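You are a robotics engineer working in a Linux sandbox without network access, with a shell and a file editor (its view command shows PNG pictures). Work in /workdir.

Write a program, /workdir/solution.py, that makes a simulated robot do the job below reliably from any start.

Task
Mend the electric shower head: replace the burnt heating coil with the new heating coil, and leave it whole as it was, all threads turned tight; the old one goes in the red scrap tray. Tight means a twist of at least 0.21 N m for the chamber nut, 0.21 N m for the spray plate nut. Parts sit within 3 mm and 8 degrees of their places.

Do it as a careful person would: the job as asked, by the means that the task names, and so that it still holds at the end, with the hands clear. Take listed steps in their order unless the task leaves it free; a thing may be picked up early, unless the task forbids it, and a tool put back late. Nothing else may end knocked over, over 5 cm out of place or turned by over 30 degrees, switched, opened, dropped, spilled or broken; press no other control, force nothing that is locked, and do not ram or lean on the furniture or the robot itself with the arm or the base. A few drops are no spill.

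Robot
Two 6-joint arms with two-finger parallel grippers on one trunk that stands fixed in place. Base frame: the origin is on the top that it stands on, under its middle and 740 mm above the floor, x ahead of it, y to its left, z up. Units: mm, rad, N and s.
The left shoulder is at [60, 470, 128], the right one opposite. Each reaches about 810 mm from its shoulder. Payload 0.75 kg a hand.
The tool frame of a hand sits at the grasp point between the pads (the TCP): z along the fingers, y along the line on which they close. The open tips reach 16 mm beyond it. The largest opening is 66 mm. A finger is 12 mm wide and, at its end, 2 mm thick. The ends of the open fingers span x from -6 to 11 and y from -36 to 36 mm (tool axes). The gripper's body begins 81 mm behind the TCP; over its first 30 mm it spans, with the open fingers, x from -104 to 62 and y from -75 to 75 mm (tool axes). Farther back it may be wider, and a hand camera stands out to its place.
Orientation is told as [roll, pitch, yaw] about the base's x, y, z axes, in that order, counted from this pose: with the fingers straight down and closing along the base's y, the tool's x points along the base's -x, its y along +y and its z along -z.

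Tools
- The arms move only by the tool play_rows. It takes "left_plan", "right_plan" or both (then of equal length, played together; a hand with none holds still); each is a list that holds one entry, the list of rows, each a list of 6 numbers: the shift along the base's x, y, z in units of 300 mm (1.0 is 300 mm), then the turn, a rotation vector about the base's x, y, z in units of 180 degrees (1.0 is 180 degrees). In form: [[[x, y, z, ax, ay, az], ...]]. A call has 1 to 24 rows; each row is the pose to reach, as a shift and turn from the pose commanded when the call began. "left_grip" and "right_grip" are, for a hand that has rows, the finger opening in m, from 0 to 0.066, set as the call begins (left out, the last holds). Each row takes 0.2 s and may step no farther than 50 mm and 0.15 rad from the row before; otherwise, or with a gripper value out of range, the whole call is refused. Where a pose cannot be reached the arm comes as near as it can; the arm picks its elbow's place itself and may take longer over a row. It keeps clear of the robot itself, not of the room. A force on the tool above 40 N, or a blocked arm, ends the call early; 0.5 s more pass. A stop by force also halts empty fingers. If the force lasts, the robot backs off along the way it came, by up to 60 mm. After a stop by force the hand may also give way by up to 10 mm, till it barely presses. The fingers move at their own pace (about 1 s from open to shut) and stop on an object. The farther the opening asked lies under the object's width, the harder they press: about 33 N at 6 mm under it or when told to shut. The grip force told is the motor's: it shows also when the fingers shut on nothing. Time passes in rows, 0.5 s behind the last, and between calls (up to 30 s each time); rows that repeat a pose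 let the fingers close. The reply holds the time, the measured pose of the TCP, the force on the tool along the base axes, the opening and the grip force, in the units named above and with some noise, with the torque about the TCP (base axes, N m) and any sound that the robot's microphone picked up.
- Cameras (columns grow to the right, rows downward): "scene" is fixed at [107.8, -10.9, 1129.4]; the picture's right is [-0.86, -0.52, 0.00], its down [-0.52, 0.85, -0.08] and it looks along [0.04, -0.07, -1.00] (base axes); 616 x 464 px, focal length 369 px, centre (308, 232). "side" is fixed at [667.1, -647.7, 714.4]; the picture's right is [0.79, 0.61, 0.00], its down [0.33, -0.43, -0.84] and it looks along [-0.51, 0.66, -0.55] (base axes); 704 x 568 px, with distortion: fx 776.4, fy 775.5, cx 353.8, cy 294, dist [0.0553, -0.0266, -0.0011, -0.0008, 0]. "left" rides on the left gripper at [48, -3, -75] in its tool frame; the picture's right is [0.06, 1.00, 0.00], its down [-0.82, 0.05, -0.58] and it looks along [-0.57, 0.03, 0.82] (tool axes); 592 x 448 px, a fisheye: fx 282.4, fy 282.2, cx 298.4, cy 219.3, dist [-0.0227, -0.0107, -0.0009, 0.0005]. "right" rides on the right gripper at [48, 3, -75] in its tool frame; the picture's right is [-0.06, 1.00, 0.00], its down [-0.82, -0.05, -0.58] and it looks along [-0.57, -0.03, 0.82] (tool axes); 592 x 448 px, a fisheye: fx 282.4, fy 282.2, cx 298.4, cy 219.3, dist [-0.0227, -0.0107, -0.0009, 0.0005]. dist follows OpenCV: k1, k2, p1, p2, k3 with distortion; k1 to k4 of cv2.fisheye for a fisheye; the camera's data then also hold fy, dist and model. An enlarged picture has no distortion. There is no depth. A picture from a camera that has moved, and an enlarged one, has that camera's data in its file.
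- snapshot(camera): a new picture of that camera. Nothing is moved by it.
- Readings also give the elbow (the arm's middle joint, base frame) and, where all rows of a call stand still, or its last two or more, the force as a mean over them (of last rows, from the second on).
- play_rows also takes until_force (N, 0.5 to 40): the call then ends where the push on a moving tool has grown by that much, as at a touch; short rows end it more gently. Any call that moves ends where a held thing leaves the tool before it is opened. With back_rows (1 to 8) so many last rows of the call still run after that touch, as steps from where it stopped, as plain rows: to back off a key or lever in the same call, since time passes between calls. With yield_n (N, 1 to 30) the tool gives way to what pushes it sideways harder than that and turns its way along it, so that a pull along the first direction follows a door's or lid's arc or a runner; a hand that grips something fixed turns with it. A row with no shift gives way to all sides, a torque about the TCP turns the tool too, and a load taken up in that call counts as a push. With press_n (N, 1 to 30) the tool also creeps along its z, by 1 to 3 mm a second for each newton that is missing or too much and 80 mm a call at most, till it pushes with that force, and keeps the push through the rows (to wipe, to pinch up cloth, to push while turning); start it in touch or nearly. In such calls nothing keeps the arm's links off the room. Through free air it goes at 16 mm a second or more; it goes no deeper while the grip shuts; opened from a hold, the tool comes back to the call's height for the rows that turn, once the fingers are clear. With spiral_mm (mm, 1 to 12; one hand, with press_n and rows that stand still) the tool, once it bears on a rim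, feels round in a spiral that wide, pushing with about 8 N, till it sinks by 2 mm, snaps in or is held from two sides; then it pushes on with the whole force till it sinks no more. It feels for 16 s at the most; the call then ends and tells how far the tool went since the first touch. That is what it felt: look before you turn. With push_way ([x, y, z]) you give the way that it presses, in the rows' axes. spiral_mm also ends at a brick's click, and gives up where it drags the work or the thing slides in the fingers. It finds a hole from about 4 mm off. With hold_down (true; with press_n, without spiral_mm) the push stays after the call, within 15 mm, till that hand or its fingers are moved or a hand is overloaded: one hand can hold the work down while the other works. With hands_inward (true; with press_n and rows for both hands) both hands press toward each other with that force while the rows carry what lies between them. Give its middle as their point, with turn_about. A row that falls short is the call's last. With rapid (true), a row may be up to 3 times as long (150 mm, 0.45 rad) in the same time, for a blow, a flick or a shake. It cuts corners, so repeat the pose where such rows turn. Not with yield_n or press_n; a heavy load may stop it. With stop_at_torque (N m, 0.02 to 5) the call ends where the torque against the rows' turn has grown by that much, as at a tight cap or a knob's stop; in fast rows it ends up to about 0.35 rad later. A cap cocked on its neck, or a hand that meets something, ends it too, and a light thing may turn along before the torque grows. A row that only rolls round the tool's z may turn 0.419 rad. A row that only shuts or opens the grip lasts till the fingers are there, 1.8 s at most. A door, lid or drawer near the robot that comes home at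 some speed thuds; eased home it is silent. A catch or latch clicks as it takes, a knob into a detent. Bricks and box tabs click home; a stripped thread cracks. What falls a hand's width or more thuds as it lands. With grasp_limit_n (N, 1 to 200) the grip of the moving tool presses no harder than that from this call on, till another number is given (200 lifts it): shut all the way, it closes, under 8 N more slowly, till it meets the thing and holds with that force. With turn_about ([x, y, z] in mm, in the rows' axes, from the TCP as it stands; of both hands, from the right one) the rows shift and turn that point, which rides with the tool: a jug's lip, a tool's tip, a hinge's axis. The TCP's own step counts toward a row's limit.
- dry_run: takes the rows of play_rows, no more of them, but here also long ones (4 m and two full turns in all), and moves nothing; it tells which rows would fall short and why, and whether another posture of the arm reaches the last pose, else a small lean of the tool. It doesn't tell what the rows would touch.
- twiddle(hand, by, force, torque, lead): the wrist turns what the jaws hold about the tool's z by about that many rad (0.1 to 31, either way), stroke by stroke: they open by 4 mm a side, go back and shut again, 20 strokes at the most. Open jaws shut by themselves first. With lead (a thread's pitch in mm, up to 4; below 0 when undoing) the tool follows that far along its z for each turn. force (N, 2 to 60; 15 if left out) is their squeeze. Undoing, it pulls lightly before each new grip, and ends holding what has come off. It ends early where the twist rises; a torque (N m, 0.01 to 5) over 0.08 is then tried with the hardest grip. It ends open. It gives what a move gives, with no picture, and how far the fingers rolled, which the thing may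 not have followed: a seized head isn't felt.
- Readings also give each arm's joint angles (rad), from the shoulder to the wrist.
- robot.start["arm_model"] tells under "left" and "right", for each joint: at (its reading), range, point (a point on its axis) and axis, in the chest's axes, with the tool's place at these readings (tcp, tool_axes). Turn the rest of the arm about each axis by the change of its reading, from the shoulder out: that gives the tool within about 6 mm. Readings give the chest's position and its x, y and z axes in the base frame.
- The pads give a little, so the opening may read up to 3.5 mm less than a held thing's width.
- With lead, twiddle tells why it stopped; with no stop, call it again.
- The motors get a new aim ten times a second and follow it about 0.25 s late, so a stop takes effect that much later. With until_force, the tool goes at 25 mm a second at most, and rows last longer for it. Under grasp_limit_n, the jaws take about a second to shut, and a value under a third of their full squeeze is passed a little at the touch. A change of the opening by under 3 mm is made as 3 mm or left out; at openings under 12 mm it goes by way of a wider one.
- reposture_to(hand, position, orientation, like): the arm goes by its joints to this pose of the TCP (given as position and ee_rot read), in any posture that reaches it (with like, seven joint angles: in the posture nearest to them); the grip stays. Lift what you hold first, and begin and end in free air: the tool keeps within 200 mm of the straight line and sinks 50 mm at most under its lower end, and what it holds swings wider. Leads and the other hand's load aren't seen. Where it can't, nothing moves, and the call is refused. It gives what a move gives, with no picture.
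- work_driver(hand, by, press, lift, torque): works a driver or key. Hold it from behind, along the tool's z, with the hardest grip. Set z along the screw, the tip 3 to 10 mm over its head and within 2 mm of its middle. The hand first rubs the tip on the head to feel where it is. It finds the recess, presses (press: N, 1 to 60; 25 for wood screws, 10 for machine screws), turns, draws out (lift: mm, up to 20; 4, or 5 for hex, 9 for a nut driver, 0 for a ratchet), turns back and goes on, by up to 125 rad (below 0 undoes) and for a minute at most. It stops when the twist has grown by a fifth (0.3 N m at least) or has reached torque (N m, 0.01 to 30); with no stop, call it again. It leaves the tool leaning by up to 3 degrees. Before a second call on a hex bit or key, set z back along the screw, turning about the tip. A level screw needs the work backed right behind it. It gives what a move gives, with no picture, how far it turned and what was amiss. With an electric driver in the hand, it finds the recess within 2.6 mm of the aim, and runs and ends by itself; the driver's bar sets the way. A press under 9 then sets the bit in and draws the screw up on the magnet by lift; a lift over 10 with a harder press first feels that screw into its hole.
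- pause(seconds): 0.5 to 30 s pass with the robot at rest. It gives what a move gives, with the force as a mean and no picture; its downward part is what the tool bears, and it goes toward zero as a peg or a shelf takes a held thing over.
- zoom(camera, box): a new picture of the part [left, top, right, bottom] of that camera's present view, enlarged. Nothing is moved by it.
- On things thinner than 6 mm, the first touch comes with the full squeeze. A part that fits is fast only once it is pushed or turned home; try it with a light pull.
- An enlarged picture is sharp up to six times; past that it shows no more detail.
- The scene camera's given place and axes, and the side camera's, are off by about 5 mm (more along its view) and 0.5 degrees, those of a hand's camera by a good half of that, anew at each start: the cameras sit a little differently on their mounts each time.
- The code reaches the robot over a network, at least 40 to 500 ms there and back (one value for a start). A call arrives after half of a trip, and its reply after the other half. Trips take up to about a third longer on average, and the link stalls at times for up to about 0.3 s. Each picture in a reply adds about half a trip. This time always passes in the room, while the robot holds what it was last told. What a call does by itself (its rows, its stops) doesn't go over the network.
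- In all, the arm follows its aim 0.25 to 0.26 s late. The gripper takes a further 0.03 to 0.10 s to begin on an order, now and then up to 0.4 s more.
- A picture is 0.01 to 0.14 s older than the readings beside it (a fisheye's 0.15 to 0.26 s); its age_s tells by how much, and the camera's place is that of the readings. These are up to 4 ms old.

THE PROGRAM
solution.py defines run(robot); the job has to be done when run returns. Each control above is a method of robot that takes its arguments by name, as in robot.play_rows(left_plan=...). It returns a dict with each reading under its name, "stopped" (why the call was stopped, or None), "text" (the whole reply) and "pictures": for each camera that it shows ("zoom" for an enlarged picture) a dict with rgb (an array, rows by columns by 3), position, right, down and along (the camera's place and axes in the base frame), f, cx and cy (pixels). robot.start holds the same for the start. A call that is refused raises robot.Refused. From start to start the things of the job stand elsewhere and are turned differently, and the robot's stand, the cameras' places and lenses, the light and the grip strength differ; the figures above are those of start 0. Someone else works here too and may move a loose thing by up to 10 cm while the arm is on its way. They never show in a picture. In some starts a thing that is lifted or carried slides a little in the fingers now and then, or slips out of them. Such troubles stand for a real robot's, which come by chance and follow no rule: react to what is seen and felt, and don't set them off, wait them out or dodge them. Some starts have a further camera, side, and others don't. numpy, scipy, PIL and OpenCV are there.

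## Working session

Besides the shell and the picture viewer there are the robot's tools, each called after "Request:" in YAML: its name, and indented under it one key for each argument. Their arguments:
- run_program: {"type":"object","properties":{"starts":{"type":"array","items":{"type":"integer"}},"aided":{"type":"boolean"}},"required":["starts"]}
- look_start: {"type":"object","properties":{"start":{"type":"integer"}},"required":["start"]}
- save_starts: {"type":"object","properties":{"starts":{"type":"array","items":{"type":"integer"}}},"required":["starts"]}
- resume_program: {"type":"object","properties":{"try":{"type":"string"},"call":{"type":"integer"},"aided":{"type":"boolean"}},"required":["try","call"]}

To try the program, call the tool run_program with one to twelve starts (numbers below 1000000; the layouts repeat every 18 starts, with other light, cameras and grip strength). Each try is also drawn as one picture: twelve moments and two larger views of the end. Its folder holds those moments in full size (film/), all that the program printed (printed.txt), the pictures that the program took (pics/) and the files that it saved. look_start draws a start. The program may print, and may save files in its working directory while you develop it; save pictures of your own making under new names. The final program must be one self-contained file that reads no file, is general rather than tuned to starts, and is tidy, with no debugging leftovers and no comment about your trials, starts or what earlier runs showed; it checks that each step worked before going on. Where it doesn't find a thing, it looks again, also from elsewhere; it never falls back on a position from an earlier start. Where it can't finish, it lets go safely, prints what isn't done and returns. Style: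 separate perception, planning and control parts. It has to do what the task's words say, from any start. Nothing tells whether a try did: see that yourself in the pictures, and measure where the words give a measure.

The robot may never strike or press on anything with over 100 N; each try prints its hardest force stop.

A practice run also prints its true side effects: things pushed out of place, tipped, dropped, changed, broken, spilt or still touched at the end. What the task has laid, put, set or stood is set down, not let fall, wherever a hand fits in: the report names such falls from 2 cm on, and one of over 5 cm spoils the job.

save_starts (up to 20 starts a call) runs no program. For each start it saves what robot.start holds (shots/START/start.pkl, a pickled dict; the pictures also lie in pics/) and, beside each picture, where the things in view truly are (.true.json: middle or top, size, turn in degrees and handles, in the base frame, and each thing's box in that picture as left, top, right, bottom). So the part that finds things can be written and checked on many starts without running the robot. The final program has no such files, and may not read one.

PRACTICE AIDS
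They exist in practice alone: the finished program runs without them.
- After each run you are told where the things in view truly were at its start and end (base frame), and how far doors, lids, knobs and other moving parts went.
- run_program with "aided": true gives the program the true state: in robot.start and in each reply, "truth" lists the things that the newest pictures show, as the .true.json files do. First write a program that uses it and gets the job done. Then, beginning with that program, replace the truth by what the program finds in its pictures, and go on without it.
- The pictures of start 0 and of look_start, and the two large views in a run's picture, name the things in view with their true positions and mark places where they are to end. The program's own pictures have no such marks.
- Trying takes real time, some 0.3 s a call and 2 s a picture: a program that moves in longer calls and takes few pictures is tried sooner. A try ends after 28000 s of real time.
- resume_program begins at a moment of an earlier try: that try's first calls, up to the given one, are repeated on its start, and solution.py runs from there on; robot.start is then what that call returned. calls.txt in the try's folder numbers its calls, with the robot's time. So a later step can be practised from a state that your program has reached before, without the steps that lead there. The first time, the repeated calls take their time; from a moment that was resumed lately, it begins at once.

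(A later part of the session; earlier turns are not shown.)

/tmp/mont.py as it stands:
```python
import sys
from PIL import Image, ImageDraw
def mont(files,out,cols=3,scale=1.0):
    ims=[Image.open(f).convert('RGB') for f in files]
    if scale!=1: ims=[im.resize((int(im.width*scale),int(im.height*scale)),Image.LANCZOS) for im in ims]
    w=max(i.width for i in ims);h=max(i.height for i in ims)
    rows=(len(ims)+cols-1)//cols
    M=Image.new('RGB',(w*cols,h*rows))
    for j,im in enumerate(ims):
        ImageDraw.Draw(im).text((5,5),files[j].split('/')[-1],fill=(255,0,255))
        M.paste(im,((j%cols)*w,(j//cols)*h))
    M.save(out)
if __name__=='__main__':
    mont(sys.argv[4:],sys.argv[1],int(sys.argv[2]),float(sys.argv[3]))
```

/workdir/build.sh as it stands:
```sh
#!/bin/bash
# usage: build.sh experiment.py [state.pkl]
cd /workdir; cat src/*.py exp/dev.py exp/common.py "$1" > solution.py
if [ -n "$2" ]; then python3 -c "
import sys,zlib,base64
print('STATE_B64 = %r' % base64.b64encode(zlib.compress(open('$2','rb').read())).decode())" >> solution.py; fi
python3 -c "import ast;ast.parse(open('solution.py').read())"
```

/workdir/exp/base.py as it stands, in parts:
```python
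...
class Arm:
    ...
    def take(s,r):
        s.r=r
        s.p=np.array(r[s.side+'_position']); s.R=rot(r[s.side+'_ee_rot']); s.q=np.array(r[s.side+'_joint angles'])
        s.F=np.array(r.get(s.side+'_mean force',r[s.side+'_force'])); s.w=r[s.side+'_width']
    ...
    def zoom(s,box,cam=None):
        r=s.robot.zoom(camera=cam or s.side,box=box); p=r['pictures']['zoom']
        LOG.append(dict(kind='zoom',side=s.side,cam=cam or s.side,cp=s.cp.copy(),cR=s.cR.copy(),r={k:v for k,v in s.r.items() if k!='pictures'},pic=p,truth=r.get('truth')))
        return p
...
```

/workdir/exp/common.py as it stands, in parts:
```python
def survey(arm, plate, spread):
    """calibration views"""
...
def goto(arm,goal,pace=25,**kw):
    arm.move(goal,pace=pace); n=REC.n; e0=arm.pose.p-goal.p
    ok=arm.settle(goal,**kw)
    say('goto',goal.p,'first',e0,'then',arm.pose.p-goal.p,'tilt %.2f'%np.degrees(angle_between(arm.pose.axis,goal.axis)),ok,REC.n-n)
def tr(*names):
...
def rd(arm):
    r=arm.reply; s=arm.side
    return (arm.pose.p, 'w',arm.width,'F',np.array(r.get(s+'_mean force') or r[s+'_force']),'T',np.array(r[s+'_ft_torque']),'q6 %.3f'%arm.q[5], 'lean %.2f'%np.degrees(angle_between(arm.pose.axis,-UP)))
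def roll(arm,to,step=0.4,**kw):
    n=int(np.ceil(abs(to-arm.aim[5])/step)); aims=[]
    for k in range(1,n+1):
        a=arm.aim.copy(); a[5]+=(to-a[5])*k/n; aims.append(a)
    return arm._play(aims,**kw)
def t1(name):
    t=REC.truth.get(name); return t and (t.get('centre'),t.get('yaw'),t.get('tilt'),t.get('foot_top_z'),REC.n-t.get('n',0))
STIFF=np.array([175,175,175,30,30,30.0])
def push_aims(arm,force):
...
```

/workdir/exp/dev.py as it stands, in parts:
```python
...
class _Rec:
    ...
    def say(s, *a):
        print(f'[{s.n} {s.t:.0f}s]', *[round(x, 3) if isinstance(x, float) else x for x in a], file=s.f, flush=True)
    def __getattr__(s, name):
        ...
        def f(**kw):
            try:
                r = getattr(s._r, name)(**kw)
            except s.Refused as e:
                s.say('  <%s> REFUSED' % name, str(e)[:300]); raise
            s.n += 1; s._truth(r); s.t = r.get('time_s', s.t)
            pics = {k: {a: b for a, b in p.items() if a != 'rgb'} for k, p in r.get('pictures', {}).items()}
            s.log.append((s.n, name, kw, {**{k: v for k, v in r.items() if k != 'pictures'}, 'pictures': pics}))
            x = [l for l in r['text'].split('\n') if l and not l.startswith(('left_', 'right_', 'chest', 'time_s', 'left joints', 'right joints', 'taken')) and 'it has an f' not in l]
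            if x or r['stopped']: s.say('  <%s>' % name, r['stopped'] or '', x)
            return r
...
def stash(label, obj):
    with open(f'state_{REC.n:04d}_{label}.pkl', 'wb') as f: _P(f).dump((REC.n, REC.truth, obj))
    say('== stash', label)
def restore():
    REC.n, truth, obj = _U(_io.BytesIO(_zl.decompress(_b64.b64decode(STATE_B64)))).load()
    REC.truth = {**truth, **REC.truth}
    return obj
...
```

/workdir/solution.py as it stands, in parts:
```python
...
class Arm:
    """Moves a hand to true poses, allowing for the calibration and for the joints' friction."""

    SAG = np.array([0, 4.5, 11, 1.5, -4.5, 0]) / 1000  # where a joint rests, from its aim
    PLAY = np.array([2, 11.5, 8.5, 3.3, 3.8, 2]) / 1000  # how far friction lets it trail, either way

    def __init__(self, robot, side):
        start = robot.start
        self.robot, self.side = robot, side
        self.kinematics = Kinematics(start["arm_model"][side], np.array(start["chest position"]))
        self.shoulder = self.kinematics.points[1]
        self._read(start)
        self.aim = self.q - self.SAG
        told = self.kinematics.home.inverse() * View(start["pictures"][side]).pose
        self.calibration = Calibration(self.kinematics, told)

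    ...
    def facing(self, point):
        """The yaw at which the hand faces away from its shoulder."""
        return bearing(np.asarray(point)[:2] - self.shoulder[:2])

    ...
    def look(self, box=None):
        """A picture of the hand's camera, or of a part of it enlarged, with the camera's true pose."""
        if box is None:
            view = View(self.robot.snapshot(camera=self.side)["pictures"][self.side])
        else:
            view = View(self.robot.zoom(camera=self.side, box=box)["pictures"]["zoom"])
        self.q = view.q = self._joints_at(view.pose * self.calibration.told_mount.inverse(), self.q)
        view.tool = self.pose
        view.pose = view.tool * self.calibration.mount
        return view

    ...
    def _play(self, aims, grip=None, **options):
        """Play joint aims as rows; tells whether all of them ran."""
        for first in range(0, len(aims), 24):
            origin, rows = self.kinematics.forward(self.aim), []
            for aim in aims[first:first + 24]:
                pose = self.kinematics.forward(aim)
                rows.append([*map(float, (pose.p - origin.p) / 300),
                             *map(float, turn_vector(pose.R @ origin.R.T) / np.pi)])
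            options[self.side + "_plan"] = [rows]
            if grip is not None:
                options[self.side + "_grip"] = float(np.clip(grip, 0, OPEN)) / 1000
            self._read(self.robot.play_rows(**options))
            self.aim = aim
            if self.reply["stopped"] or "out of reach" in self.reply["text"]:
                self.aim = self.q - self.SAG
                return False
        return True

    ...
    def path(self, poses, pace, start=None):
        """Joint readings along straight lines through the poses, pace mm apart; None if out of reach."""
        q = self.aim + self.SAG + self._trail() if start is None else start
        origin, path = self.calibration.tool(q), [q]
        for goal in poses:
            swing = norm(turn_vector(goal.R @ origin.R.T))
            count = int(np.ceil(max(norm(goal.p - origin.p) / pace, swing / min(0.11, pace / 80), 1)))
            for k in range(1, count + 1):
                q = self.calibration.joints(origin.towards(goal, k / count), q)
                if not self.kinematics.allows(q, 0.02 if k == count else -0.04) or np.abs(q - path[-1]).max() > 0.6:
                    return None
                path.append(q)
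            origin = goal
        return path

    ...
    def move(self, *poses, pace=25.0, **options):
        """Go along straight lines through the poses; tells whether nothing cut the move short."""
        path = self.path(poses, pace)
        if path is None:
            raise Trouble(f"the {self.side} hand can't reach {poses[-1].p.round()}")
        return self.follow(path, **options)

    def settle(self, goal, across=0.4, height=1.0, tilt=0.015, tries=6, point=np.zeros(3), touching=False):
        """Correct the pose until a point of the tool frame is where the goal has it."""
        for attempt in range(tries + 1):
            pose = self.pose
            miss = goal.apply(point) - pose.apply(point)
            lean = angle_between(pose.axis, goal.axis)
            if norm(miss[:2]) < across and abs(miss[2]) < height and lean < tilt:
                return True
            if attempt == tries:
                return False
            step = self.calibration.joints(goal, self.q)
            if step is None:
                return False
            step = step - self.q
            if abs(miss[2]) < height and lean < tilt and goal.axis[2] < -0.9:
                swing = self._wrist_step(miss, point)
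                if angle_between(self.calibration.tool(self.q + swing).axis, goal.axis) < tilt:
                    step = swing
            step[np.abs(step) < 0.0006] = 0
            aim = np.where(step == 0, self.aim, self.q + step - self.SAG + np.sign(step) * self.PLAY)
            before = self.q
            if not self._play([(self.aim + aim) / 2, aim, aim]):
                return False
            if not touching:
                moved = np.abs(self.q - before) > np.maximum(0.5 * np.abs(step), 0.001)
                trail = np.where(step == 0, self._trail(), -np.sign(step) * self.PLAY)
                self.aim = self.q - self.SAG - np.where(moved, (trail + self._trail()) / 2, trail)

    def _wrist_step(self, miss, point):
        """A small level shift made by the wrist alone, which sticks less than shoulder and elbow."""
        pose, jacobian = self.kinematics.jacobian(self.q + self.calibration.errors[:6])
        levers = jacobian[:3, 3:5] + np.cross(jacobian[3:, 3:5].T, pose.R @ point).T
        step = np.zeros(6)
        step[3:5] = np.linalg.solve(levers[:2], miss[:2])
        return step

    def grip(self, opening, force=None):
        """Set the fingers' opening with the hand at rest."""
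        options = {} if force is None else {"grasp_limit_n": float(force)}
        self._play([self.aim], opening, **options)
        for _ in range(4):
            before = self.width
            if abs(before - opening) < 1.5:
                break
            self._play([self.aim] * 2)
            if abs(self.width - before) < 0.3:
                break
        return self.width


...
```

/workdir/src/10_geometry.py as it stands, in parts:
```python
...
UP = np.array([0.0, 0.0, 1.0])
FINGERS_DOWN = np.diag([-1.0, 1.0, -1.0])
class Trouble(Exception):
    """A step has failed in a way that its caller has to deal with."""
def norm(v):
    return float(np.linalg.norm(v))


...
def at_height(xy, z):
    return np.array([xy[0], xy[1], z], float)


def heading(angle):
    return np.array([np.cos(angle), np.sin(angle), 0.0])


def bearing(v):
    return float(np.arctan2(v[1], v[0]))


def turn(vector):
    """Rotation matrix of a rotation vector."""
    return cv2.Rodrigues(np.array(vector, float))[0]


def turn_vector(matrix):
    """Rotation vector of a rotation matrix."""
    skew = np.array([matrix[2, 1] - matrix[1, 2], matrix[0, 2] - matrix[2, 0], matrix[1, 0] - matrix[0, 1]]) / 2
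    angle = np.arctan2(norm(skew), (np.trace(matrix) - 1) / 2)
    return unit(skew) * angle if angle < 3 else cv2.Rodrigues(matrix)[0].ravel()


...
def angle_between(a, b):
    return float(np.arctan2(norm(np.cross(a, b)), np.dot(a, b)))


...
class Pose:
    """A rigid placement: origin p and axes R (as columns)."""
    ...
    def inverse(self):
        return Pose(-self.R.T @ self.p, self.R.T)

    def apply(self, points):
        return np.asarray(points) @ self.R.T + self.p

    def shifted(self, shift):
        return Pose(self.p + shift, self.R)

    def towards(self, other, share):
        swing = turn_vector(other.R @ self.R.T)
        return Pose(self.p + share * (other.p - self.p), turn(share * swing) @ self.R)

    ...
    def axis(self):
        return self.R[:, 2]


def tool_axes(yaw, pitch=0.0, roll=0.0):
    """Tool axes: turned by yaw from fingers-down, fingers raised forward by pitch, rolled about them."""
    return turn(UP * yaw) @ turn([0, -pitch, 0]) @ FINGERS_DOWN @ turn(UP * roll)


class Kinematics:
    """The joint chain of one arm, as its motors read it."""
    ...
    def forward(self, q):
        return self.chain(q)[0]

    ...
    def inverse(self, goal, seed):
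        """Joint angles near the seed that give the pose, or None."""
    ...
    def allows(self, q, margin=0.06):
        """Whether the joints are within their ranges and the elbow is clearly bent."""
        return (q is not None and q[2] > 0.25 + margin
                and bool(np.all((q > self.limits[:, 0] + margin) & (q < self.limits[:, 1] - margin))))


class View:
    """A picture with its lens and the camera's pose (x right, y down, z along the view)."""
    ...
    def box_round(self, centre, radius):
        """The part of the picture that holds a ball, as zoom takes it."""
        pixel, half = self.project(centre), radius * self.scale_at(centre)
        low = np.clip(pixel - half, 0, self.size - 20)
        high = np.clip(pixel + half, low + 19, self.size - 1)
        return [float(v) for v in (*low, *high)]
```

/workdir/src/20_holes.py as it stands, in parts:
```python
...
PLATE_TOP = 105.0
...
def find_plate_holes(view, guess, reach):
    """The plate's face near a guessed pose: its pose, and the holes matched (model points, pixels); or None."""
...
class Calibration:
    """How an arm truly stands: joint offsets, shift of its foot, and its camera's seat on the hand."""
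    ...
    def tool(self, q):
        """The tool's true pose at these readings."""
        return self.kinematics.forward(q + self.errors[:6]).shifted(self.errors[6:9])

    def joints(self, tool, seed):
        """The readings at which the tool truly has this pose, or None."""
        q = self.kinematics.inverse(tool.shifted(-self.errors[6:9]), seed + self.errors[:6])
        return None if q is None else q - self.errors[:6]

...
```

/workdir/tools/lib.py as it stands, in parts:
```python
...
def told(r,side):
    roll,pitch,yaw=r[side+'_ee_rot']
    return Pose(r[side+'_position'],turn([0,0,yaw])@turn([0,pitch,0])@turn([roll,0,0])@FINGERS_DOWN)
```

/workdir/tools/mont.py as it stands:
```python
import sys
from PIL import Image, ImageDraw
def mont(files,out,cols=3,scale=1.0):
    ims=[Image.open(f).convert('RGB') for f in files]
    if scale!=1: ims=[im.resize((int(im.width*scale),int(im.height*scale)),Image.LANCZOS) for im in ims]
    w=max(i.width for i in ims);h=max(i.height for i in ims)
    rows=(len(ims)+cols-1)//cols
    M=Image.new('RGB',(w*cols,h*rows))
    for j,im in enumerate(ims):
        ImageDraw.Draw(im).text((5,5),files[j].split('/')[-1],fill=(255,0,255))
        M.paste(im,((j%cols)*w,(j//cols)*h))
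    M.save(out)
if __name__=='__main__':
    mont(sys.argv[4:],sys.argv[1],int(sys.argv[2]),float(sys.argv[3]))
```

```bash
cd /workdir && cat > src/50_arm.py <<'E'


# =============================================================================
# Control: one arm
# =============================================================================

OPEN = 66.0


class Arm:
    """Moves a hand to true poses, allowing for the calibration and for the joints' friction."""

    # Reading less aim of each joint after it has moved forward, and backward; refined as the arm works.
    SLACK = np.array([[-3, 0, -1, -3, -10, -3], [3, 26, 23, 5, 2, 3]]) / 1000
    STIFFNESS = 175e3  # of shoulder and elbow, N mm / rad

    def __init__(self, robot, side):
        start = robot.start
        self.robot, self.side = robot, side
        self.kinematics = Kinematics(start["arm_model"][side], np.array(start["chest position"]))
        self.shoulder = self.kinematics.points[1]
        self.slack = self.SLACK.copy()
        self._read(start)
        self.aim = self._joints_at(Pose(self.kinematics.forward(self.q - self.slack[0] - [0, 4e-3, 12e-3, 0, 0, 0]).p, FINGERS_DOWN), self.q)
        told = self.kinematics.home.inverse() * View(start["pictures"][side]).pose
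        self.calibration = Calibration(self.kinematics, told)

    def _read(self, reply):
        roll, pitch, yaw = reply[self.side + "_ee_rot"]
        told = Pose(reply[self.side + "_position"],
                    turn([0, 0, yaw]) @ turn([0, pitch, 0]) @ turn([roll, 0, 0]) @ FINGERS_DOWN)
        angles = np.array(reply[self.side + "_joint angles"])[Kinematics.JOINTS]
        self.q = self._joints_at(told, angles)
        self.width = reply[self.side + "_width"]
        self.twist = float(np.dot(reply[self.side + "_ft_torque"], told.axis))
        self.reply = reply

    def _joints_at(self, told, seed):
        q = self.kinematics.inverse(told, seed)
        return q if q is not None and np.abs(q - seed).max() < 0.08 else seed

    @property
    def pose(self):
        return self.calibration.tool(self.q)

    def facing(self, point):
        """The yaw at which the hand faces away from its shoulder."""
        return bearing(np.asarray(point)[:2] - self.shoulder[:2])

    # --- pictures

    def look(self, box=None):
        """A picture of the hand's camera, or of a part of it enlarged, with the camera's true pose."""
        if box is None:
            view = View(self.robot.snapshot(camera=self.side)["pictures"][self.side])
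        else:
            view = View(self.robot.zoom(camera=self.side, box=box)["pictures"]["zoom"])
        self.q = view.q = self._joints_at(view.pose * self.calibration.told_mount.inverse(), self.q)
        view.tool = self.pose
        view.pose = view.tool * self.calibration.mount
        return view

    # --- rows

    def play(self, aims, grip=None, **options):
        """Play joint aims as rows; tells whether all of them ran."""
        for first in range(0, len(aims), 24):
            origin, rows = self.kinematics.forward(self.aim), []
            for aim in aims[first:first + 24]:
                pose = self.kinematics.forward(aim)
                rows.append([*map(float, (pose.p - origin.p) / 300),
                             *map(float, turn_vector(pose.R @ origin.R.T) / np.pi)])
            options[self.side + "_plan"] = [rows]
            if grip is not None:
                options[self.side + "_grip"] = float(np.clip(grip, 0, OPEN)) / 1000
            self._read(self.robot.play_rows(**options))
            self.aim = aim
            if self.reply["stopped"] or "out of reach" in self.reply["text"]:
                self.aim = self.q - self.slack.mean(0)
                return False
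        return True

    def reposture(self, q):
        """Go by the joints to these aims; afterwards the command is known exactly."""
        pose = self.kinematics.forward(q)
        R = pose.R @ FINGERS_DOWN
        angles = [np.arctan2(R[2, 1], R[2, 2]), -np.arcsin(R[2, 0]), np.arctan2(R[1, 0], R[0, 0])]
        self._read(self.robot.reposture_to(hand=self.side, position=[float(v) for v in pose.p],
                                           orientation=[float(v) for v in angles],
                                           like=[float(v) for v in np.insert(q, 2, 0)]))
        self.aim = np.array(q)

    def _learn_slack(self, ways):
        """Take in how far the joints trail after they were driven forward (1) or backward (-1)."""
        trail = self.q - self.aim
        for edge, way in enumerate((1, -1)):
            error = np.clip(trail - self.slack[edge], -0.012, 0.012)
            self.slack[edge] += np.where(ways == way, np.where(way * error < 0, 0.7, 0.5) * error, 0)
        self.slack = np.sort(self.slack, axis=0)

    # --- moves

    def path(self, poses, pace, start=None):
        """Joint readings along straight lines through the poses, pace mm apart; None if out of reach."""
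        q = self.q if start is None else start
        origin, path = self.calibration.tool(q), [q]
        for goal in poses:
            swing = norm(turn_vector(goal.R @ origin.R.T))
            count = int(np.ceil(max(norm(goal.p - origin.p) / pace, swing / min(0.11, pace / 80), 1)))
            for k in range(1, count + 1):
                q = self.calibration.joints(origin.towards(goal, k / count), q)
                if not self.kinematics.allows(q, 0.02 if k == count else -0.04) or np.abs(q - path[-1]).max() > 0.6:
                    return None
                path.append(q)
            origin = goal
        return path

    def follow(self, path, grip=None, touching=False, **options):
        """Run along joint readings, each joint's aim leading it by its slack."""
        trail, aims = path[0] - self.aim, []
        for before, after in zip(path, path[1:]):
            trail = np.clip(trail - 6 * (after - before), *self.slack)
            aims.append(after - trail)
        done = self.play(aims + aims[-1:], grip, **options)
        if done and not touching:
            ways = (trail <= self.slack[0]) * 1 - (trail >= self.slack[1])
            self._learn_slack(np.where(np.abs(path[-1] - path[max(-4, -len(path))]) > 0.006, ways, 0))
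        return done

    def move(self, *poses, pace=25.0, **options):
        """Go along straight lines through the poses; tells whether nothing cut the move short."""
        path = self.path(poses, pace)
        if path is None:
            raise Trouble(f"the {self.side} hand can't reach {poses[-1].p.round()}")
        return self.follow(path, **options)

    def settle(self, goal, across=0.4, height=1.0, tilt=0.015, tries=6, point=np.zeros(3), touching=False):
        """Correct the pose until a point of the tool frame is where the goal has it."""
        for attempt in range(tries + 1):
            pose = self.pose
            miss = goal.apply(point) - pose.apply(point)
            lean = angle_between(pose.axis, goal.axis)
            if norm(miss[:2]) < across and abs(miss[2]) < height and lean < tilt:
                return True
            if attempt == tries:
                return False
            step = self.calibration.joints(goal, self.q)
            if step is None:
                return False
            step = step - self.q
            if abs(miss[2]) < height and lean < tilt and goal.axis[2] < -0.9:
                swing = self._wrist_step(miss, point)
                if angle_between(self.calibration.tool(self.q + swing).axis, goal.axis) < tilt:
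                    step = swing
            step[np.abs(step) < 0.0006] = 0
            aim = np.where(step == 0, self.aim, self.q + step - np.where(step > 0, *self.slack))
            before = self.q
            if not self.play([(self.aim + aim) / 2, aim, aim]):
                return False
            if not touching:
                self._learn_slack(np.sign(step))

    def _wrist_step(self, miss, point):
        """A small level shift made by the wrist alone, which sticks less than shoulder and elbow."""
        pose, jacobian = self.kinematics.jacobian(self.q + self.calibration.errors[:6])
        levers = jacobian[:3, 3:5] + np.cross(jacobian[3:, 3:5].T, pose.R @ point).T
        step = np.zeros(6)
        step[3:5] = np.linalg.solve(levers[:2], miss[:2])
        return step

    def roll(self, to, step=0.4, hold=0, **options):
        """Turn the last joint alone to an aim."""
        count = max(1, int(np.ceil(abs(to - self.aim[5]) / step)))
        angles = [*np.linspace(self.aim[5], to, count + 1)[1:], *[to] * hold]
        return self.play([np.r_[self.aim[:5], angle] for angle in angles], **options)

    def bear_down(self, force):
        """Press straight down with about this force on what the hand holds or touches."""
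        levers = -self.kinematics.jacobian(self.q)[1][2, 1:3]
        aim = self.aim.copy()
        aim[1:3] = self.q[1:3] - self.slack.mean(0)[1:3] + levers * force / self.STIFFNESS
        return self.play([self.aim + (aim - self.aim) * share for share in (0.3, 0.6, 1, 1)])

    def grip(self, opening, force=None):
        """Set the fingers' opening with the hand at rest."""
        options = {} if force is None else {"grasp_limit_n": float(force)}
        self.play([self.aim], opening, **options)
        for _ in range(4):
            before = self.width
            if abs(before - opening) < 1.5:
                break
            self.play([self.aim] * 2)
            if abs(self.width - before) < 0.3:
                break
        return self.width
E
python3 - <<'E'
s=open('/workdir/exp/common.py').read()
s=s[:s.index('def roll(arm')]+'''def t1(name):
    t=REC.truth.get(name); return t and (t.get('centre'),t.get('yaw'),t.get('tilt'),t.get('foot_top_z'),REC.n-t.get('n',0))
'''
s=s.replace("ok,REC.n-n)","ok,REC.n-n,'slack',(arm.slack*1000).round().ravel())")
open('/workdir/exp/common.py','w').write(s)
E
cat > exp/e3.py <<'E'


def experiment(robot):
    L=Arm(robot,'left'); 
    T=robot.truth['spray plate']
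    plate=Pose(at_height(T['centre'],PLATE_TOP),turn(UP*np.radians(T['yaw'])))
    L.reposture(L.aim+[0.5,0,0,0,0,0]); say('reposture',(L.q-L.aim)*1000)
    plate=survey(L,plate,0.3)
    f=L.facing(plate.p); R=tool_axes(f-0.8)
    goto(L,Pose(at_height(plate.p,160),R))
    v=L.look(); face=find_plate_holes(v,plate,10)[0]; say('face',face.p,face.axis)
    goto(L,Pose(at_height(face.p,135),R),pace=8)
    stash('atnut',(L,face))
    say('width',L.grip(0,200),L.pose.p-face.p); say(*rd(L),(L.q-L.aim)*1000)
    L.bear_down(15); say('bear',*rd(L))
    L.roll(L.aim[5]+0.8,0.1); say(*rd(L),'lag %.1f'%((L.aim-L.q)[5]*1000))
    L.bear_down(0); say('unbear',*rd(L))
    total=0.8
    for k in range(9):
        total+=2.8-L.aim[5]
        L.roll(2.8); say(*rd(L))
        L.grip(42); say('open',*rd(L))
        L.roll(-2.8); v=L.look(); say('turns %.2f'%(total/6.283),*rd(L),t1('spray plate nut'),t1('spray plate'))
        x=find_plate_holes(v,face,10); say('face',x and (x[0].p,x[0].axis))
        if x: face=x[0]
        z=robot.truth['spray plate nut']['foot_top_z'][0]
        goal=Pose(at_height(face.p,z+19),tool_axes(f-2.8)); n=REC.n
        L.settle(goal,across=0.6,height=1.5,tries=4); say('settled',L.pose.p-goal.p,REC.n-n)
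        stash('stroke',(L,face))
        L.grip(0,200)
E
./build.sh exp/e3.py
```

```text
(no output)
```

Request:
run_program:
  starts: [2]
  aided: true

```text
start 2: the program ran to its end; ended at 168 s after 114 calls; force stops 0; side effects: shower knob is still touched; picture: runs/010_start2/film.png
truly, at the start (base frame, mm): shower head body middle [157.0, 13.0, 64.0], turned -75.0 degrees; spreader bowl middle [135.0, 7.0, 74.0], turned -75.0 degrees; spray plate middle [135.0, 7.0, 103.0], turned -75.0 degrees; new heating coil middle [30.0, -317.0, 17.0], turned 170.0 degrees; spray plate nut middle [135.0, 7.0, 123.0], turned -75.0 degrees; scrap tray top [234.0, -273.0, 4.0], turned -101.0 degrees; red scrap tray middle [234.0, -273.0, 13.0], turned -101.0 degrees; shower head leaflet middle [442.0, -99.0, 133.0], turned -91.0 degrees; spare coil board middle [71.0, -230.0, 5.0], turned -108.0 degrees
truly, at the end (base frame, mm): shower head body middle [124.0, 34.0, 64.0], turned -3.0 degrees; spreader bowl middle [124.0, 12.0, 74.0], turned -3.0 degrees; spray plate middle [124.0, 11.0, 103.0], turned -3.0 degrees; new heating coil middle [30.0, -317.0, 17.0], turned 170.0 degrees; spray plate nut middle [123.0, 12.0, 129.0], turned 157.0 degrees; scrap tray top [234.0, -273.0, 4.0], turned -101.0 degrees; spare coil board middle [71.0, -230.0, 5.0], turned -108.0 degrees; red scrap tray middle [234.0, -273.0, 13.0], turned -101.0 degrees; shower head leaflet middle [442.0, -99.0, 133.0], turned -91.0 degrees
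```

```bash
cd /workdir && cut -c1-250 runs/010_start2/trace.txt | grep -v "stash\|open"
```

```text
[1 1s] reposture [-4.72 12.68  3.65  2.13 -4.33 -1.03]
[3 5s] 81 [138.34  -0.42 108.67] [135.     6.98 105.  ] 0.08 [-0.73  0.03  0.18  1.72  0.7  -0.14] [-0.05  1.52 -0.9 ] [ 0.04 -0.04 -0.  ] [2.14 0.34 1.34]
[5 8s] 84 [131.9    7.1  105.39] [135.     6.94 105.  ] 0.08 [-1.03  0.05  0.19  1.7   0.92 -1.88] [-0.14  2.51 -0.9 ] [ 0.02 -0.29  0.06] [ 0.58 -1.46  1.54]
[7 12s] 83 [135.02   7.24 105.15] [135.     6.92 105.  ] 0.09 [-1.02 -0.13  0.19  1.7   1.12 -1.82] [ 0.02  1.55 -1.01] [ 0.02 -0.3   0.05] [ 0.58 -1.26  2.97]
[9 15s] 79 [134.98   6.83 105.27] [135.    6.9 105. ] 0.09 [-1.04 -0.19  0.27  1.75  1.15 -1.83] [ 0.11  1.02 -1.45] [ 0.   -0.37  0.06] [ 0.76 -1.31  2.67]
[11 17s] 84 [135.03   6.96 105.66] [135.     6.88 105.  ] 0.10 [-1.05 -0.12  0.36  1.77  0.84 -1.87] [-0.04  1.97 -0.37] [-0.03 -0.25  0.06] [ 0.42 -1.39  2.77]
[13 19s] 79 [134.94   7.05 104.67] [135.     6.85 105.  ] 0.10 [-1.18 -0.22  0.31  2.    0.96 -1.83] [ 0.03  1.73 -1.52] [-0.22 -0.19  0.06] [ 0.24 -1.86  2.63]
[15 21s] 83 [135.84   7.57 104.2 ] [135.     6.81 105.  ] 0.42 [-1.   -0.4   0.43  1.7   0.56 -1.68] [-0.22  2.96 -3.04] [0.12 0.29 0.05] [-1.04 -1.08  1.46]
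[19 28s] goto [135.     6.81 160.  ] first [-0.42 -1.97 -0.38] then [-0.07  0.23 -0.26] tilt 0.78 True 3 slack [-4.  3.  2. -5. -4. -3.  3. 30. 20.  2.  3.  4.]
[20 28s] face [134.91   6.63 105.23] [-0.01 -0.    1.  ]
[26 35s] goto [134.91   6.63 135.  ] first [0.78 0.24 0.81] then [0.29 0.14 0.01] tilt 0.15 True 5 slack [-4.  3. -1. -6. -6. -3.  3. 30. 20.  3.  6.  4.]
[28 38s] width 28.8 [-0.12  0.43 29.79]
[28 38s] [134.79   7.06 135.02] w 28.8 F [ 1.36 -6.95 -0.13] T [-0.15 -0.23 -0.02] q6 -0.769 lean 0.23 [ 0.25 25.99  7.55 -3.37 -6.87 -1.51]
[29 39s] bear [134.69   7.05 135.03] w 28.8 F [ 0.2 -0.4 23.1] T [ 0.09 -0.07  0.02] q6 -0.769 lean 0.26
[30 41s] [135.38   7.05 135.13] w 28.8 F [ 0.9 -2.  21.6] T [ 0.06  0.17 -0.04] q6 0.025 lean 0.34 lag 7.8
[31 43s] unbear [135.38   7.26 135.03] w 28.8 F [-0.9  8.2  0.1] T [-0.38 -0.25 -0.03] q6 0.031 lean 0.18
[32 45s] [135.07   7.54 135.85] w 28.8 F [-0.5  3.2  0. ] T [-0.18  0.   -0.06] q6 2.791 lean 0.35
[35 49s] turns 0.57 [133.86   7.29 136.25] w 41.9 F [ 0.7 -6.3  2.6] T [ 0.24 -0.04 -0.04] q6 -2.799 lean 0.38 ([134.0, 8.0, 124.0], 129.0, 0, [117.0, 131.0], 0) ([134.0, 8.0, 103.0], -75.0, 0, [90.0, 116.0], 0)
[35 49s] face (array([133.46,   7.9 , 105.05]), array([-0.01,  0.02,  1.  ]))
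[39 54s] settled [-0.66 -0.15 -2.77] 4
[42 60s] [129.21   8.56 134.39] w 28.3 F [-0.3 -1.4  1. ] T [-0.29 -0.07 -0.05] q6 2.800 lean 0.25
[45 64s] turns 1.45 [130.95   8.59 135.05] w 42.1 F [ 0.8 -7.3  0. ] T [-0.05 -0.01 -0.04] q6 -2.792 lean 0.18 ([129.0, 9.0, 124.0], 85.0, 0, [117.0, 131.0], 0) ([130.0, 9.0, 103.0], -18.0, 0, [90.0, 116.0], 0)
[45 64s] face (array([129.18,   9.41, 105.3 ]), array([-0.01,  0.02,  1.  ]))
[49 69s] settled [-0.01 -0.19 -0.65] 4
[52 75s] [128.65  10.1  136.78] w 27.6 F [ 0.1  3.7 -1.6] T [-0.44  0.01 -0.01] q6 2.796 lean 0.81
[55 79s] turns 2.34 [127.15   9.64 138.01] w 41.6 F [ 0.7 -7.9  1.6] T [ 0.2   0.   -0.09] q6 -2.796 lean 0.87 ([127.0, 11.0, 125.0], 43.0, 0, [118.0, 132.0], 0) ([128.0, 11.0, 103.0], -13.0, 0, [90.0, 116.0], 0)
[55 79s] face (array([127.18,  11.5 , 105.2 ]), array([-0.01,  0.02,  1.  ]))
[58 83s] settled [ 0.51 -0.21  0.2 ] 3
[61 89s] [127.09  11.5  138.09] w 27.6 F [-0.3  2.3  0.3] T [-0.12  0.11 -0.06] q6 2.788 lean 0.76
[64 93s] turns 3.23 [126.58  10.74 138.93] w 41.6 F [  1.2 -10.9   2.2] T [ 0.27 -0.04 -0.08] q6 -2.797 lean 0.81 ([128.0, 11.0, 126.0], 1.0, 0, [119.0, 133.0], 0) ([129.0, 12.0, 103.0], -12.0, 0, [90.0, 116.0], 0)
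[64 93s] face (array([128.  ,  11.28, 104.82]), array([-0.01,  0.02,  1.  ]))
[67 97s] settled [ 0.05 -0.45 -1.16] 3
[70 103s] [126.97  10.22 137.34] w 28.0 F [-0.1  0.6  0.1] T [ 0.05 -0.05  0.  ] q6 2.793 lean 0.53
[73 107s] turns 4.11 [126.65  10.44 137.66] w 42.0 F [-0.4  5.6 -1.1] T [-0.08 -0.05  0.  ] q6 -2.792 lean 0.77 ([127.0, 11.0, 127.0], -39.0, 0, [120.0, 134.0], 0) ([127.0, 11.0, 103.0], -10.0, 0, [90.0, 116.0], 0)
[73 107s] face (array([126.54,  11.06, 104.96]), array([-0.01,  0.02,  1.  ]))
[77 112s] settled [ 0.23 -0.01  0.56] 4
[80 118s] [126.37  10.85 140.56] w 28.7 F [ 0.5 -3.3 -0.4] T [-0.05  0.06 -0.03] q6 2.792 lean 0.33
[83 122s] turns 5.00 [125.46  10.84 140.71] w 41.7 F [ 1.3 -3.9 -1.2] T [-0.08  0.05  0.01] q6 -2.794 lean 0.30 ([126.0, 11.0, 128.0], -80.0, 0, [121.0, 135.0], 0) ([127.0, 11.0, 103.0], -9.0, 0, [90.0, 116.0], 0)
[83 122s] face (array([126.42,  11.1 , 105.18]), array([-0.01,  0.02,  1.  ]))
[86 126s] settled [-0.03 -0.54  0.93] 3
[89 131s] [123.69  10.94 142.25] w 28.8 F [ 0.2 -3.1 -0.4] T [-0.08 -0.07 -0.01] q6 2.792 lean 0.55
[92 136s] turns 5.89 [123.98  11.41 143.13] w 41.9 F [ 0.1 -0.4 -1.4] T [0.07 0.01 0.02] q6 -2.793 lean 0.25 ([123.0, 12.0, 129.0], -120.0, 0, [122.0, 136.0], 0) ([124.0, 12.0, 103.0], -3.0, 0, [90.0, 116.0], 0)
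[92 136s] face (array([123.02,  11.87, 105.01]), array([-0.01,  0.02,  1.  ]))
[94 138s] settled [-0.14 -0.33  0.37] 2
[97 144s] [123.18  11.02 141.69] w 28.8 F [-1.3  3.4  0.5] T [0.15 0.08 0.01] q6 2.794 lean 0.18
[100 149s] turns 6.77 [123.78  11.01 142.15] w 41.9 F [ 1.3  2.4 -0.1] T [0.16 0.07 0.  ] q6 -2.795 lean 0.24 ([123.0, 11.0, 129.0], -162.0, 0, [122.0, 136.0], 0) ([124.0, 11.0, 103.0], -3.0, 0, [90.0, 116.0], 0)
[100 149s] face (array([122.99,  11.33, 105.16]), array([-0.01,  0.02,  1.  ]))
[102 151s] settled [0.17 0.17 0.44] 2
[105 157s] [123.04  11.98 141.87] w 28.4 F [-1.1  1.9 -0.3] T [-0.13 -0.12 -0.04] q6 2.796 lean 0.91
[108 161s] turns 7.66 [121.93  12.07 142.01] w 42.4 F [-0.9  7.4 -1.9] T [-0.25 -0.06  0.02] q6 -2.792 lean 1.13 ([123.0, 12.0, 129.0], 157.0, 0, [122.0, 136.0], 0) ([124.0, 11.0, 103.0], -3.0, 0, [90.0, 116.0], 0)
[108 161s] face (array([122.95,  11.38, 105.12]), array([-0.01,  0.02,  1.  ]))
[112 166s] settled [-0.13 -1.12  1.  ] 4
```

```bash
cd /workdir && ls runs/010_start2/*.pkl | tail -2; cat >> exp/common.py <<'E'
def tall():
    for n,t in REC.truth.items():
        if REC.n-t.get('n',0)<3 and not any(k in n for k in('leaflet','tray','board')): say('   truth',n,{k:v for k,v in t.items() if k not in('name','n','box')})
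def photos(arm,c,r=60,heights=(75,),zoom=True):
    for back,dz,pitch in [(0,heights[0],0),(70,heights[0]-10,0.25),(-45,heights[0]+15,0)]:
        f=arm.facing(c); p=c-back*heading(f)+UP*dz
        arm.move(Pose(p,tool_axes(f,pitch))); arm.play([arm.aim]); v=arm.look()
        if zoom: arm.look(v.box_round(c,r))
        say('photo',c,back)
def carry(arm,goal,top):
    p=arm.pose
    arm.move(Pose(at_height(p.p,top),p.R),pace=8)
    arm.move(Pose(at_height(goal.p,top),goal.R),pace=25)
    arm.move(goal.shifted(UP*10),pace=15)
    arm.settle(goal.shifted(UP*10),across=1,height=2,tries=2)
    arm.move(goal,pace=4)
E
cat > exp/e4.py <<'E'


def experiment(robot):
    L,face=restore(); L._read(robot.start)
    L.roll(0); f=L.facing(face.p)
    goto(L,Pose(at_height(face.p,140),tool_axes(f)))
    L.grip(0,15); say(*rd(L)); 
    p=L.pose; L.move(p.shifted(UP*25),pace=4); L.look(); tall()
    spot=np.array([140,150,0.]); carry(L,Pose(spot+UP*18,tool_axes(L.facing(spot))),175); L.look(); tall()
    L.grip(66); L.move(L.pose.shifted(UP*60),pace=10); photos(L,spot+UP*7,25,(60,)); tall()
    L.move(L.pose.shifted(UP*100))
    photos(L,face.p,65); tall()
    face=find_plate_holes(L.look(),face,10)[0]
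    goto(L,Pose(at_height(face.p,150),tool_axes(f))); goto(L,Pose(at_height(face.p,123.5),tool_axes(f)),pace=5)
    stash('atplate',(L,face))
    L.grip(0,20); say(*rd(L)); L.look()
    p=L.pose; L.move(p.shifted(UP*20),pace=4); L.look(); tall()
    L.move(p.shifted(UP*50),pace=6); L.look(); tall()
    spot=np.array([250,200,0.]); carry(L,Pose(spot+UP*33,tool_axes(L.facing(spot))),180); L.look(); tall()
    L.grip(66); L.move(L.pose.shifted(UP*60),pace=10); L.look(); tall()
    L.move(L.pose.shifted(UP*100))
    photos(L,face.p-UP*15,65,(85,)); tall()
    stash('bowl',(L,face))
E
./build.sh exp/e4.py runs/010_start2/state_0112_stroke.pkl
```

```text
runs/010_start2/state_0102_stroke.pkl
runs/010_start2/state_0112_stroke.pkl
```

Request:
resume_program:
  try: "010_start2"
  call: 112
  aided: true

```text
start 2: the program ran to its end; ended at 264 s after 90 calls; force stops 0; side effects: none; picture: runs/011_start2/film.png
truly, at the start (base frame, mm): shower head body middle [157.0, 13.0, 64.0], turned -75.0 degrees; spreader bowl middle [135.0, 7.0, 74.0], turned -75.0 degrees; spray plate middle [135.0, 7.0, 103.0], turned -75.0 degrees; new heating coil middle [30.0, -317.0, 17.0], turned 170.0 degrees; spray plate nut middle [135.0, 7.0, 123.0], turned -75.0 degrees; scrap tray top [234.0, -273.0, 4.0], turned -101.0 degrees; red scrap tray middle [234.0, -273.0, 13.0], turned -101.0 degrees; shower head leaflet middle [442.0, -99.0, 133.0], turned -91.0 degrees; spare coil board middle [71.0, -230.0, 5.0], turned -108.0 degrees
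truly, at the end (base frame, mm): shower head body middle [124.0, 34.0, 64.0], turned -3.0 degrees; spreader bowl middle [124.0, 11.0, 74.0], turned -3.0 degrees; spray plate middle [251.0, 199.0, 13.0], turned 24.0 degrees; new heating coil middle [30.0, -317.0, 17.0], turned 170.0 degrees; spray plate nut middle [141.0, 151.0, 7.0], turned 163.0 degrees; scrap tray top [234.0, -273.0, 4.0], turned -101.0 degrees; spare coil board middle [71.0, -230.0, 5.0], turned -108.0 degrees; red scrap tray middle [234.0, -273.0, 13.0], turned -101.0 degrees; shower head leaflet middle [442.0, -99.0, 133.0], turned -91.0 degrees
```

```bash
cd /workdir && cut -c1-250 runs/011_start2/trace.txt | grep -v "new heat"; ls runs/011_start2/pics/*.png | xargs -n1 basename | tr '\n' ' '
```

```text
[120 176s] goto [122.95  11.38 140.  ] first [-0.48  0.35 -0.72] then [ 0.01 -0.48 -0.26] tilt 0.58 False 6 slack [-2.  4. -0. -3. -4. -3.  5. 34. 17.  2.  5.  5.]
[122 179s] [123.27  10.9  139.64] w 29.1 F [-0.32  2.42  0.26] T [-0.09  0.08  0.05] q6 0.030 lean 0.54
[124 181s]    truth shower head body {'centre': [124.0, 34.0, 64.0], 'size': [120.0, 166.0, 128.0], 'yaw': -3.0, 'tilt': 0, 'foot_top_z': [0.0, 128.0]}
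[124 181s]    truth spreader bowl {'centre': [124.0, 12.0, 74.0], 'size': [110.0, 110.0, 55.0], 'yaw': -3.0, 'tilt': 0, 'foot_top_z': [46.0, 101.0]}
[124 181s]    truth spray plate {'centre': [124.0, 11.0, 103.0], 'size': [110.0, 110.0, 26.0], 'yaw': -3.0, 'tilt': 0, 'foot_top_z': [90.0, 116.0]}
[124 181s]    truth spray plate nut {'centre': [123.0, 11.0, 155.0], 'size': [30.0, 29.0, 14.0], 'yaw': 157.0, 'tilt': 0, 'foot_top_z': [148.0, 162.0]}
[131 192s]    truth shower head body {'centre': [124.0, 34.0, 64.0], 'size': [120.0, 166.0, 128.0], 'yaw': -3.0, 'tilt': 0, 'foot_top_z': [0.0, 128.0]}
[131 192s]    truth spreader bowl {'centre': [124.0, 12.0, 74.0], 'size': [110.0, 110.0, 55.0], 'yaw': -3.0, 'tilt': 0, 'foot_top_z': [46.0, 101.0]}
[131 192s]    truth spray plate {'centre': [124.0, 11.0, 103.0], 'size': [110.0, 110.0, 26.0], 'yaw': -3.0, 'tilt': 0, 'foot_top_z': [90.0, 116.0]}
[131 192s]    truth spray plate nut {'centre': [141.0, 151.0, 7.0], 'size': [30.0, 29.0, 14.0], 'yaw': 163.0, 'tilt': 0, 'foot_top_z': [0.0, 14.0]}
[137 198s] photo [140. 150.   7.] 0
[141 200s] photo [140. 150.   7.] 70
[145 203s] photo [140. 150.   7.] -45
[145 203s]    truth shower head body {'centre': [124.0, 34.0, 64.0], 'size': [120.0, 166.0, 128.0], 'yaw': -3.0, 'tilt': 0, 'foot_top_z': [0.0, 128.0]}
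[145 203s]    truth spreader bowl {'centre': [124.0, 12.0, 74.0], 'size': [110.0, 110.0, 55.0], 'yaw': -3.0, 'tilt': 0, 'foot_top_z': [46.0, 101.0]}
[145 203s]    truth spray plate {'centre': [124.0, 11.0, 103.0], 'size': [110.0, 110.0, 26.0], 'yaw': -3.0, 'tilt': 0, 'foot_top_z': [90.0, 116.0]}
[145 203s]    truth spray plate nut {'centre': [141.0, 151.0, 7.0], 'size': [30.0, 29.0, 14.0], 'yaw': 163.0, 'tilt': 0, 'foot_top_z': [0.0, 14.0]}
[150 208s] photo [122.95  11.38 105.12] 0
[154 210s] photo [122.95  11.38 105.12] 70
[158 213s] photo [122.95  11.38 105.12] -45
[158 213s]    truth shower head body {'centre': [124.0, 34.0, 64.0], 'size': [120.0, 166.0, 128.0], 'yaw': -3.0, 'tilt': 0, 'foot_top_z': [0.0, 128.0]}
[158 213s]    truth spreader bowl {'centre': [124.0, 12.0, 74.0], 'size': [110.0, 110.0, 55.0], 'yaw': -3.0, 'tilt': 0, 'foot_top_z': [46.0, 101.0]}
[158 213s]    truth spray plate {'centre': [124.0, 11.0, 103.0], 'size': [110.0, 110.0, 26.0], 'yaw': -3.0, 'tilt': 0, 'foot_top_z': [90.0, 116.0]}
[158 213s]    truth spray plate nut {'centre': [141.0, 151.0, 7.0], 'size': [30.0, 29.0, 14.0], 'yaw': 163.0, 'tilt': 0, 'foot_top_z': [0.0, 14.0]}
[166 222s] goto [123.47  10.55 150.  ] first [-0.71  0.77 -3.31] then [ 0.51 -0.73  0.17] tilt 0.05 False 6 slack [-1.  7.  1. -5. -1. -4.  3. 30. 14.  2.  5.  2.]
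[173 232s] goto [123.47  10.55 123.5 ] first [ 0.37 -0.31  1.  ] then [-0.51 -0.51  0.38] tilt 0.19 False 6 slack [-1.  7. -2. -5.  1. -4.  5. 31. 12.  1.  5.  7.]
[173 232s] == stash atplate
[175 234s] [123.26   9.55 124.88] w 38.6 F [ 0.36 -3.05 -0.13] T [ 0.09 -0.03  0.04] q6 0.034 lean 0.20
[178 236s]    truth shower head body {'centre': [124.0, 34.0, 64.0], 'size': [120.0, 166.0, 128.0], 'yaw': -3.0, 'tilt': 0, 'foot_top_z': [0.0, 128.0]}
[178 236s]    truth spreader bowl {'centre': [124.0, 11.0, 74.0], 'size': [110.0, 110.0, 55.0], 'yaw': -3.0, 'tilt': 0, 'foot_top_z': [46.0, 101.0]}
[178 236s]    truth spray plate {'centre': [123.0, 10.0, 121.0], 'size': [110.0, 110.0, 26.0], 'yaw': -3.0, 'tilt': 0, 'foot_top_z': [108.0, 135.0]}
[178 236s]    truth spray plate nut {'centre': [141.0, 151.0, 7.0], 'size': [30.0, 29.0, 14.0], 'yaw': 163.0, 'tilt': 0, 'foot_top_z': [0.0, 14.0]}
[180 239s]    truth shower head body {'centre': [124.0, 34.0, 64.0], 'size': [120.0, 166.0, 128.0], 'yaw': -3.0, 'tilt': 0, 'foot_top_z': [0.0, 128.0]}
[180 239s]    truth spreader bowl {'centre': [124.0, 11.0, 74.0], 'size': [110.0, 110.0, 55.0], 'yaw': -3.0, 'tilt': 0, 'foot_top_z': [46.0, 101.0]}
[180 239s]    truth spray plate {'centre': [123.0, 11.0, 150.0], 'size': [110.0, 110.0, 26.0], 'yaw': -3.0, 'tilt': 0, 'foot_top_z': [137.0, 164.0]}
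[180 239s]    truth spray plate nut {'centre': [141.0, 151.0, 7.0], 'size': [30.0, 29.0, 14.0], 'yaw': 163.0, 'tilt': 0, 'foot_top_z': [0.0, 14.0]}
[186 248s]    truth shower head body {'centre': [124.0, 34.0, 64.0], 'size': [120.0, 166.0, 128.0], 'yaw': -3.0, 'tilt': 0, 'foot_top_z': [0.0, 128.0]}
[186 248s]    truth spreader bowl {'centre': [124.0, 11.0, 74.0], 'size': [110.0, 110.0, 55.0], 'yaw': -3.0, 'tilt': 0, 'foot_top_z': [46.0, 101.0]}
[186 248s]    truth spray plate {'centre': [251.0, 199.0, 13.0], 'size': [110.0, 110.0, 26.0], 'yaw': 24.0, 'tilt': 0, 'foot_top_z': [0.0, 26.0]}
[186 248s]    truth spray plate nut {'centre': [141.0, 151.0, 7.0], 'size': [30.0, 29.0, 14.0], 'yaw': 163.0, 'tilt': 0, 'foot_top_z': [0.0, 14.0]}
[189 252s]    truth shower head body {'centre': [124.0, 34.0, 64.0], 'size': [120.0, 166.0, 128.0], 'yaw': -3.0, 'tilt': 0, 'foot_top_z': [0.0, 128.0]}
[189 252s]    truth spreader bowl {'centre': [124.0, 11.0, 74.0], 'size': [110.0, 110.0, 55.0], 'yaw': -3.0, 'tilt': 0, 'foot_top_z': [46.0, 101.0]}
[189 252s]    truth spray plate {'centre': [251.0, 199.0, 13.0], 'size': [110.0, 110.0, 26.0], 'yaw': 24.0, 'tilt': 0, 'foot_top_z': [0.0, 26.0]}
[189 252s]    truth spray plate nut {'centre': [141.0, 151.0, 7.0], 'size': [30.0, 29.0, 14.0], 'yaw': 163.0, 'tilt': 0, 'foot_top_z': [0.0, 14.0]}
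[194 258s] photo [123.47  10.55  90.16] 0
[198 260s] photo [123.47  10.55  90.16] 70
[202 263s] photo [123.47  10.55  90.16] -45
[202 263s]    truth shower head body {'centre': [124.0, 34.0, 64.0], 'size': [120.0, 166.0, 128.0], 'yaw': -3.0, 'tilt': 0, 'foot_top_z': [0.0, 128.0]}
[202 263s]    truth spreader bowl {'centre': [124.0, 11.0, 74.0], 'size': [110.0, 110.0, 55.0], 'yaw': -3.0, 'tilt': 0, 'foot_top_z': [46.0, 101.0]}
[202 263s]    truth spray plate {'centre': [251.0, 199.0, 13.0], 'size': [110.0, 110.0, 26.0], 'yaw': 24.0, 'tilt': 0, 'foot_top_z': [0.0, 26.0]}
[202 263s]    truth spray plate nut {'centre': [141.0, 151.0, 7.0], 'size': [30.0, 29.0, 14.0], 'yaw': 163.0, 'tilt': 0, 'foot_top_z': [0.0, 14.0]}
[202 263s] == stash bowl
151_left.png 159_left.png 165_left.png 166_zoom.png 169_left.png 170_zoom.png 173_left.png 174_zoom.png 179_left.png 180_zoom.png 183_left.png 184_zoom.png 187_left.png 188_zoom.png 189_left.png 208_left.png 210_left.png 212_left.png 219_left.png 222_left.png 227_left.png 228_zoom.png 231_left.png 232_zoom.png 235_left.png 236_zoom.png 
```

```bash
cd /workdir && python3 tools/mont.py v/m.png 4 0.72 runs/011_start2/pics/{151_left,166_zoom,170_zoom,179_left,180_zoom,184_zoom,212_left,219_left,227_left,228_zoom,232_zoom,236_zoom}.png
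```

```text
(no output)
```

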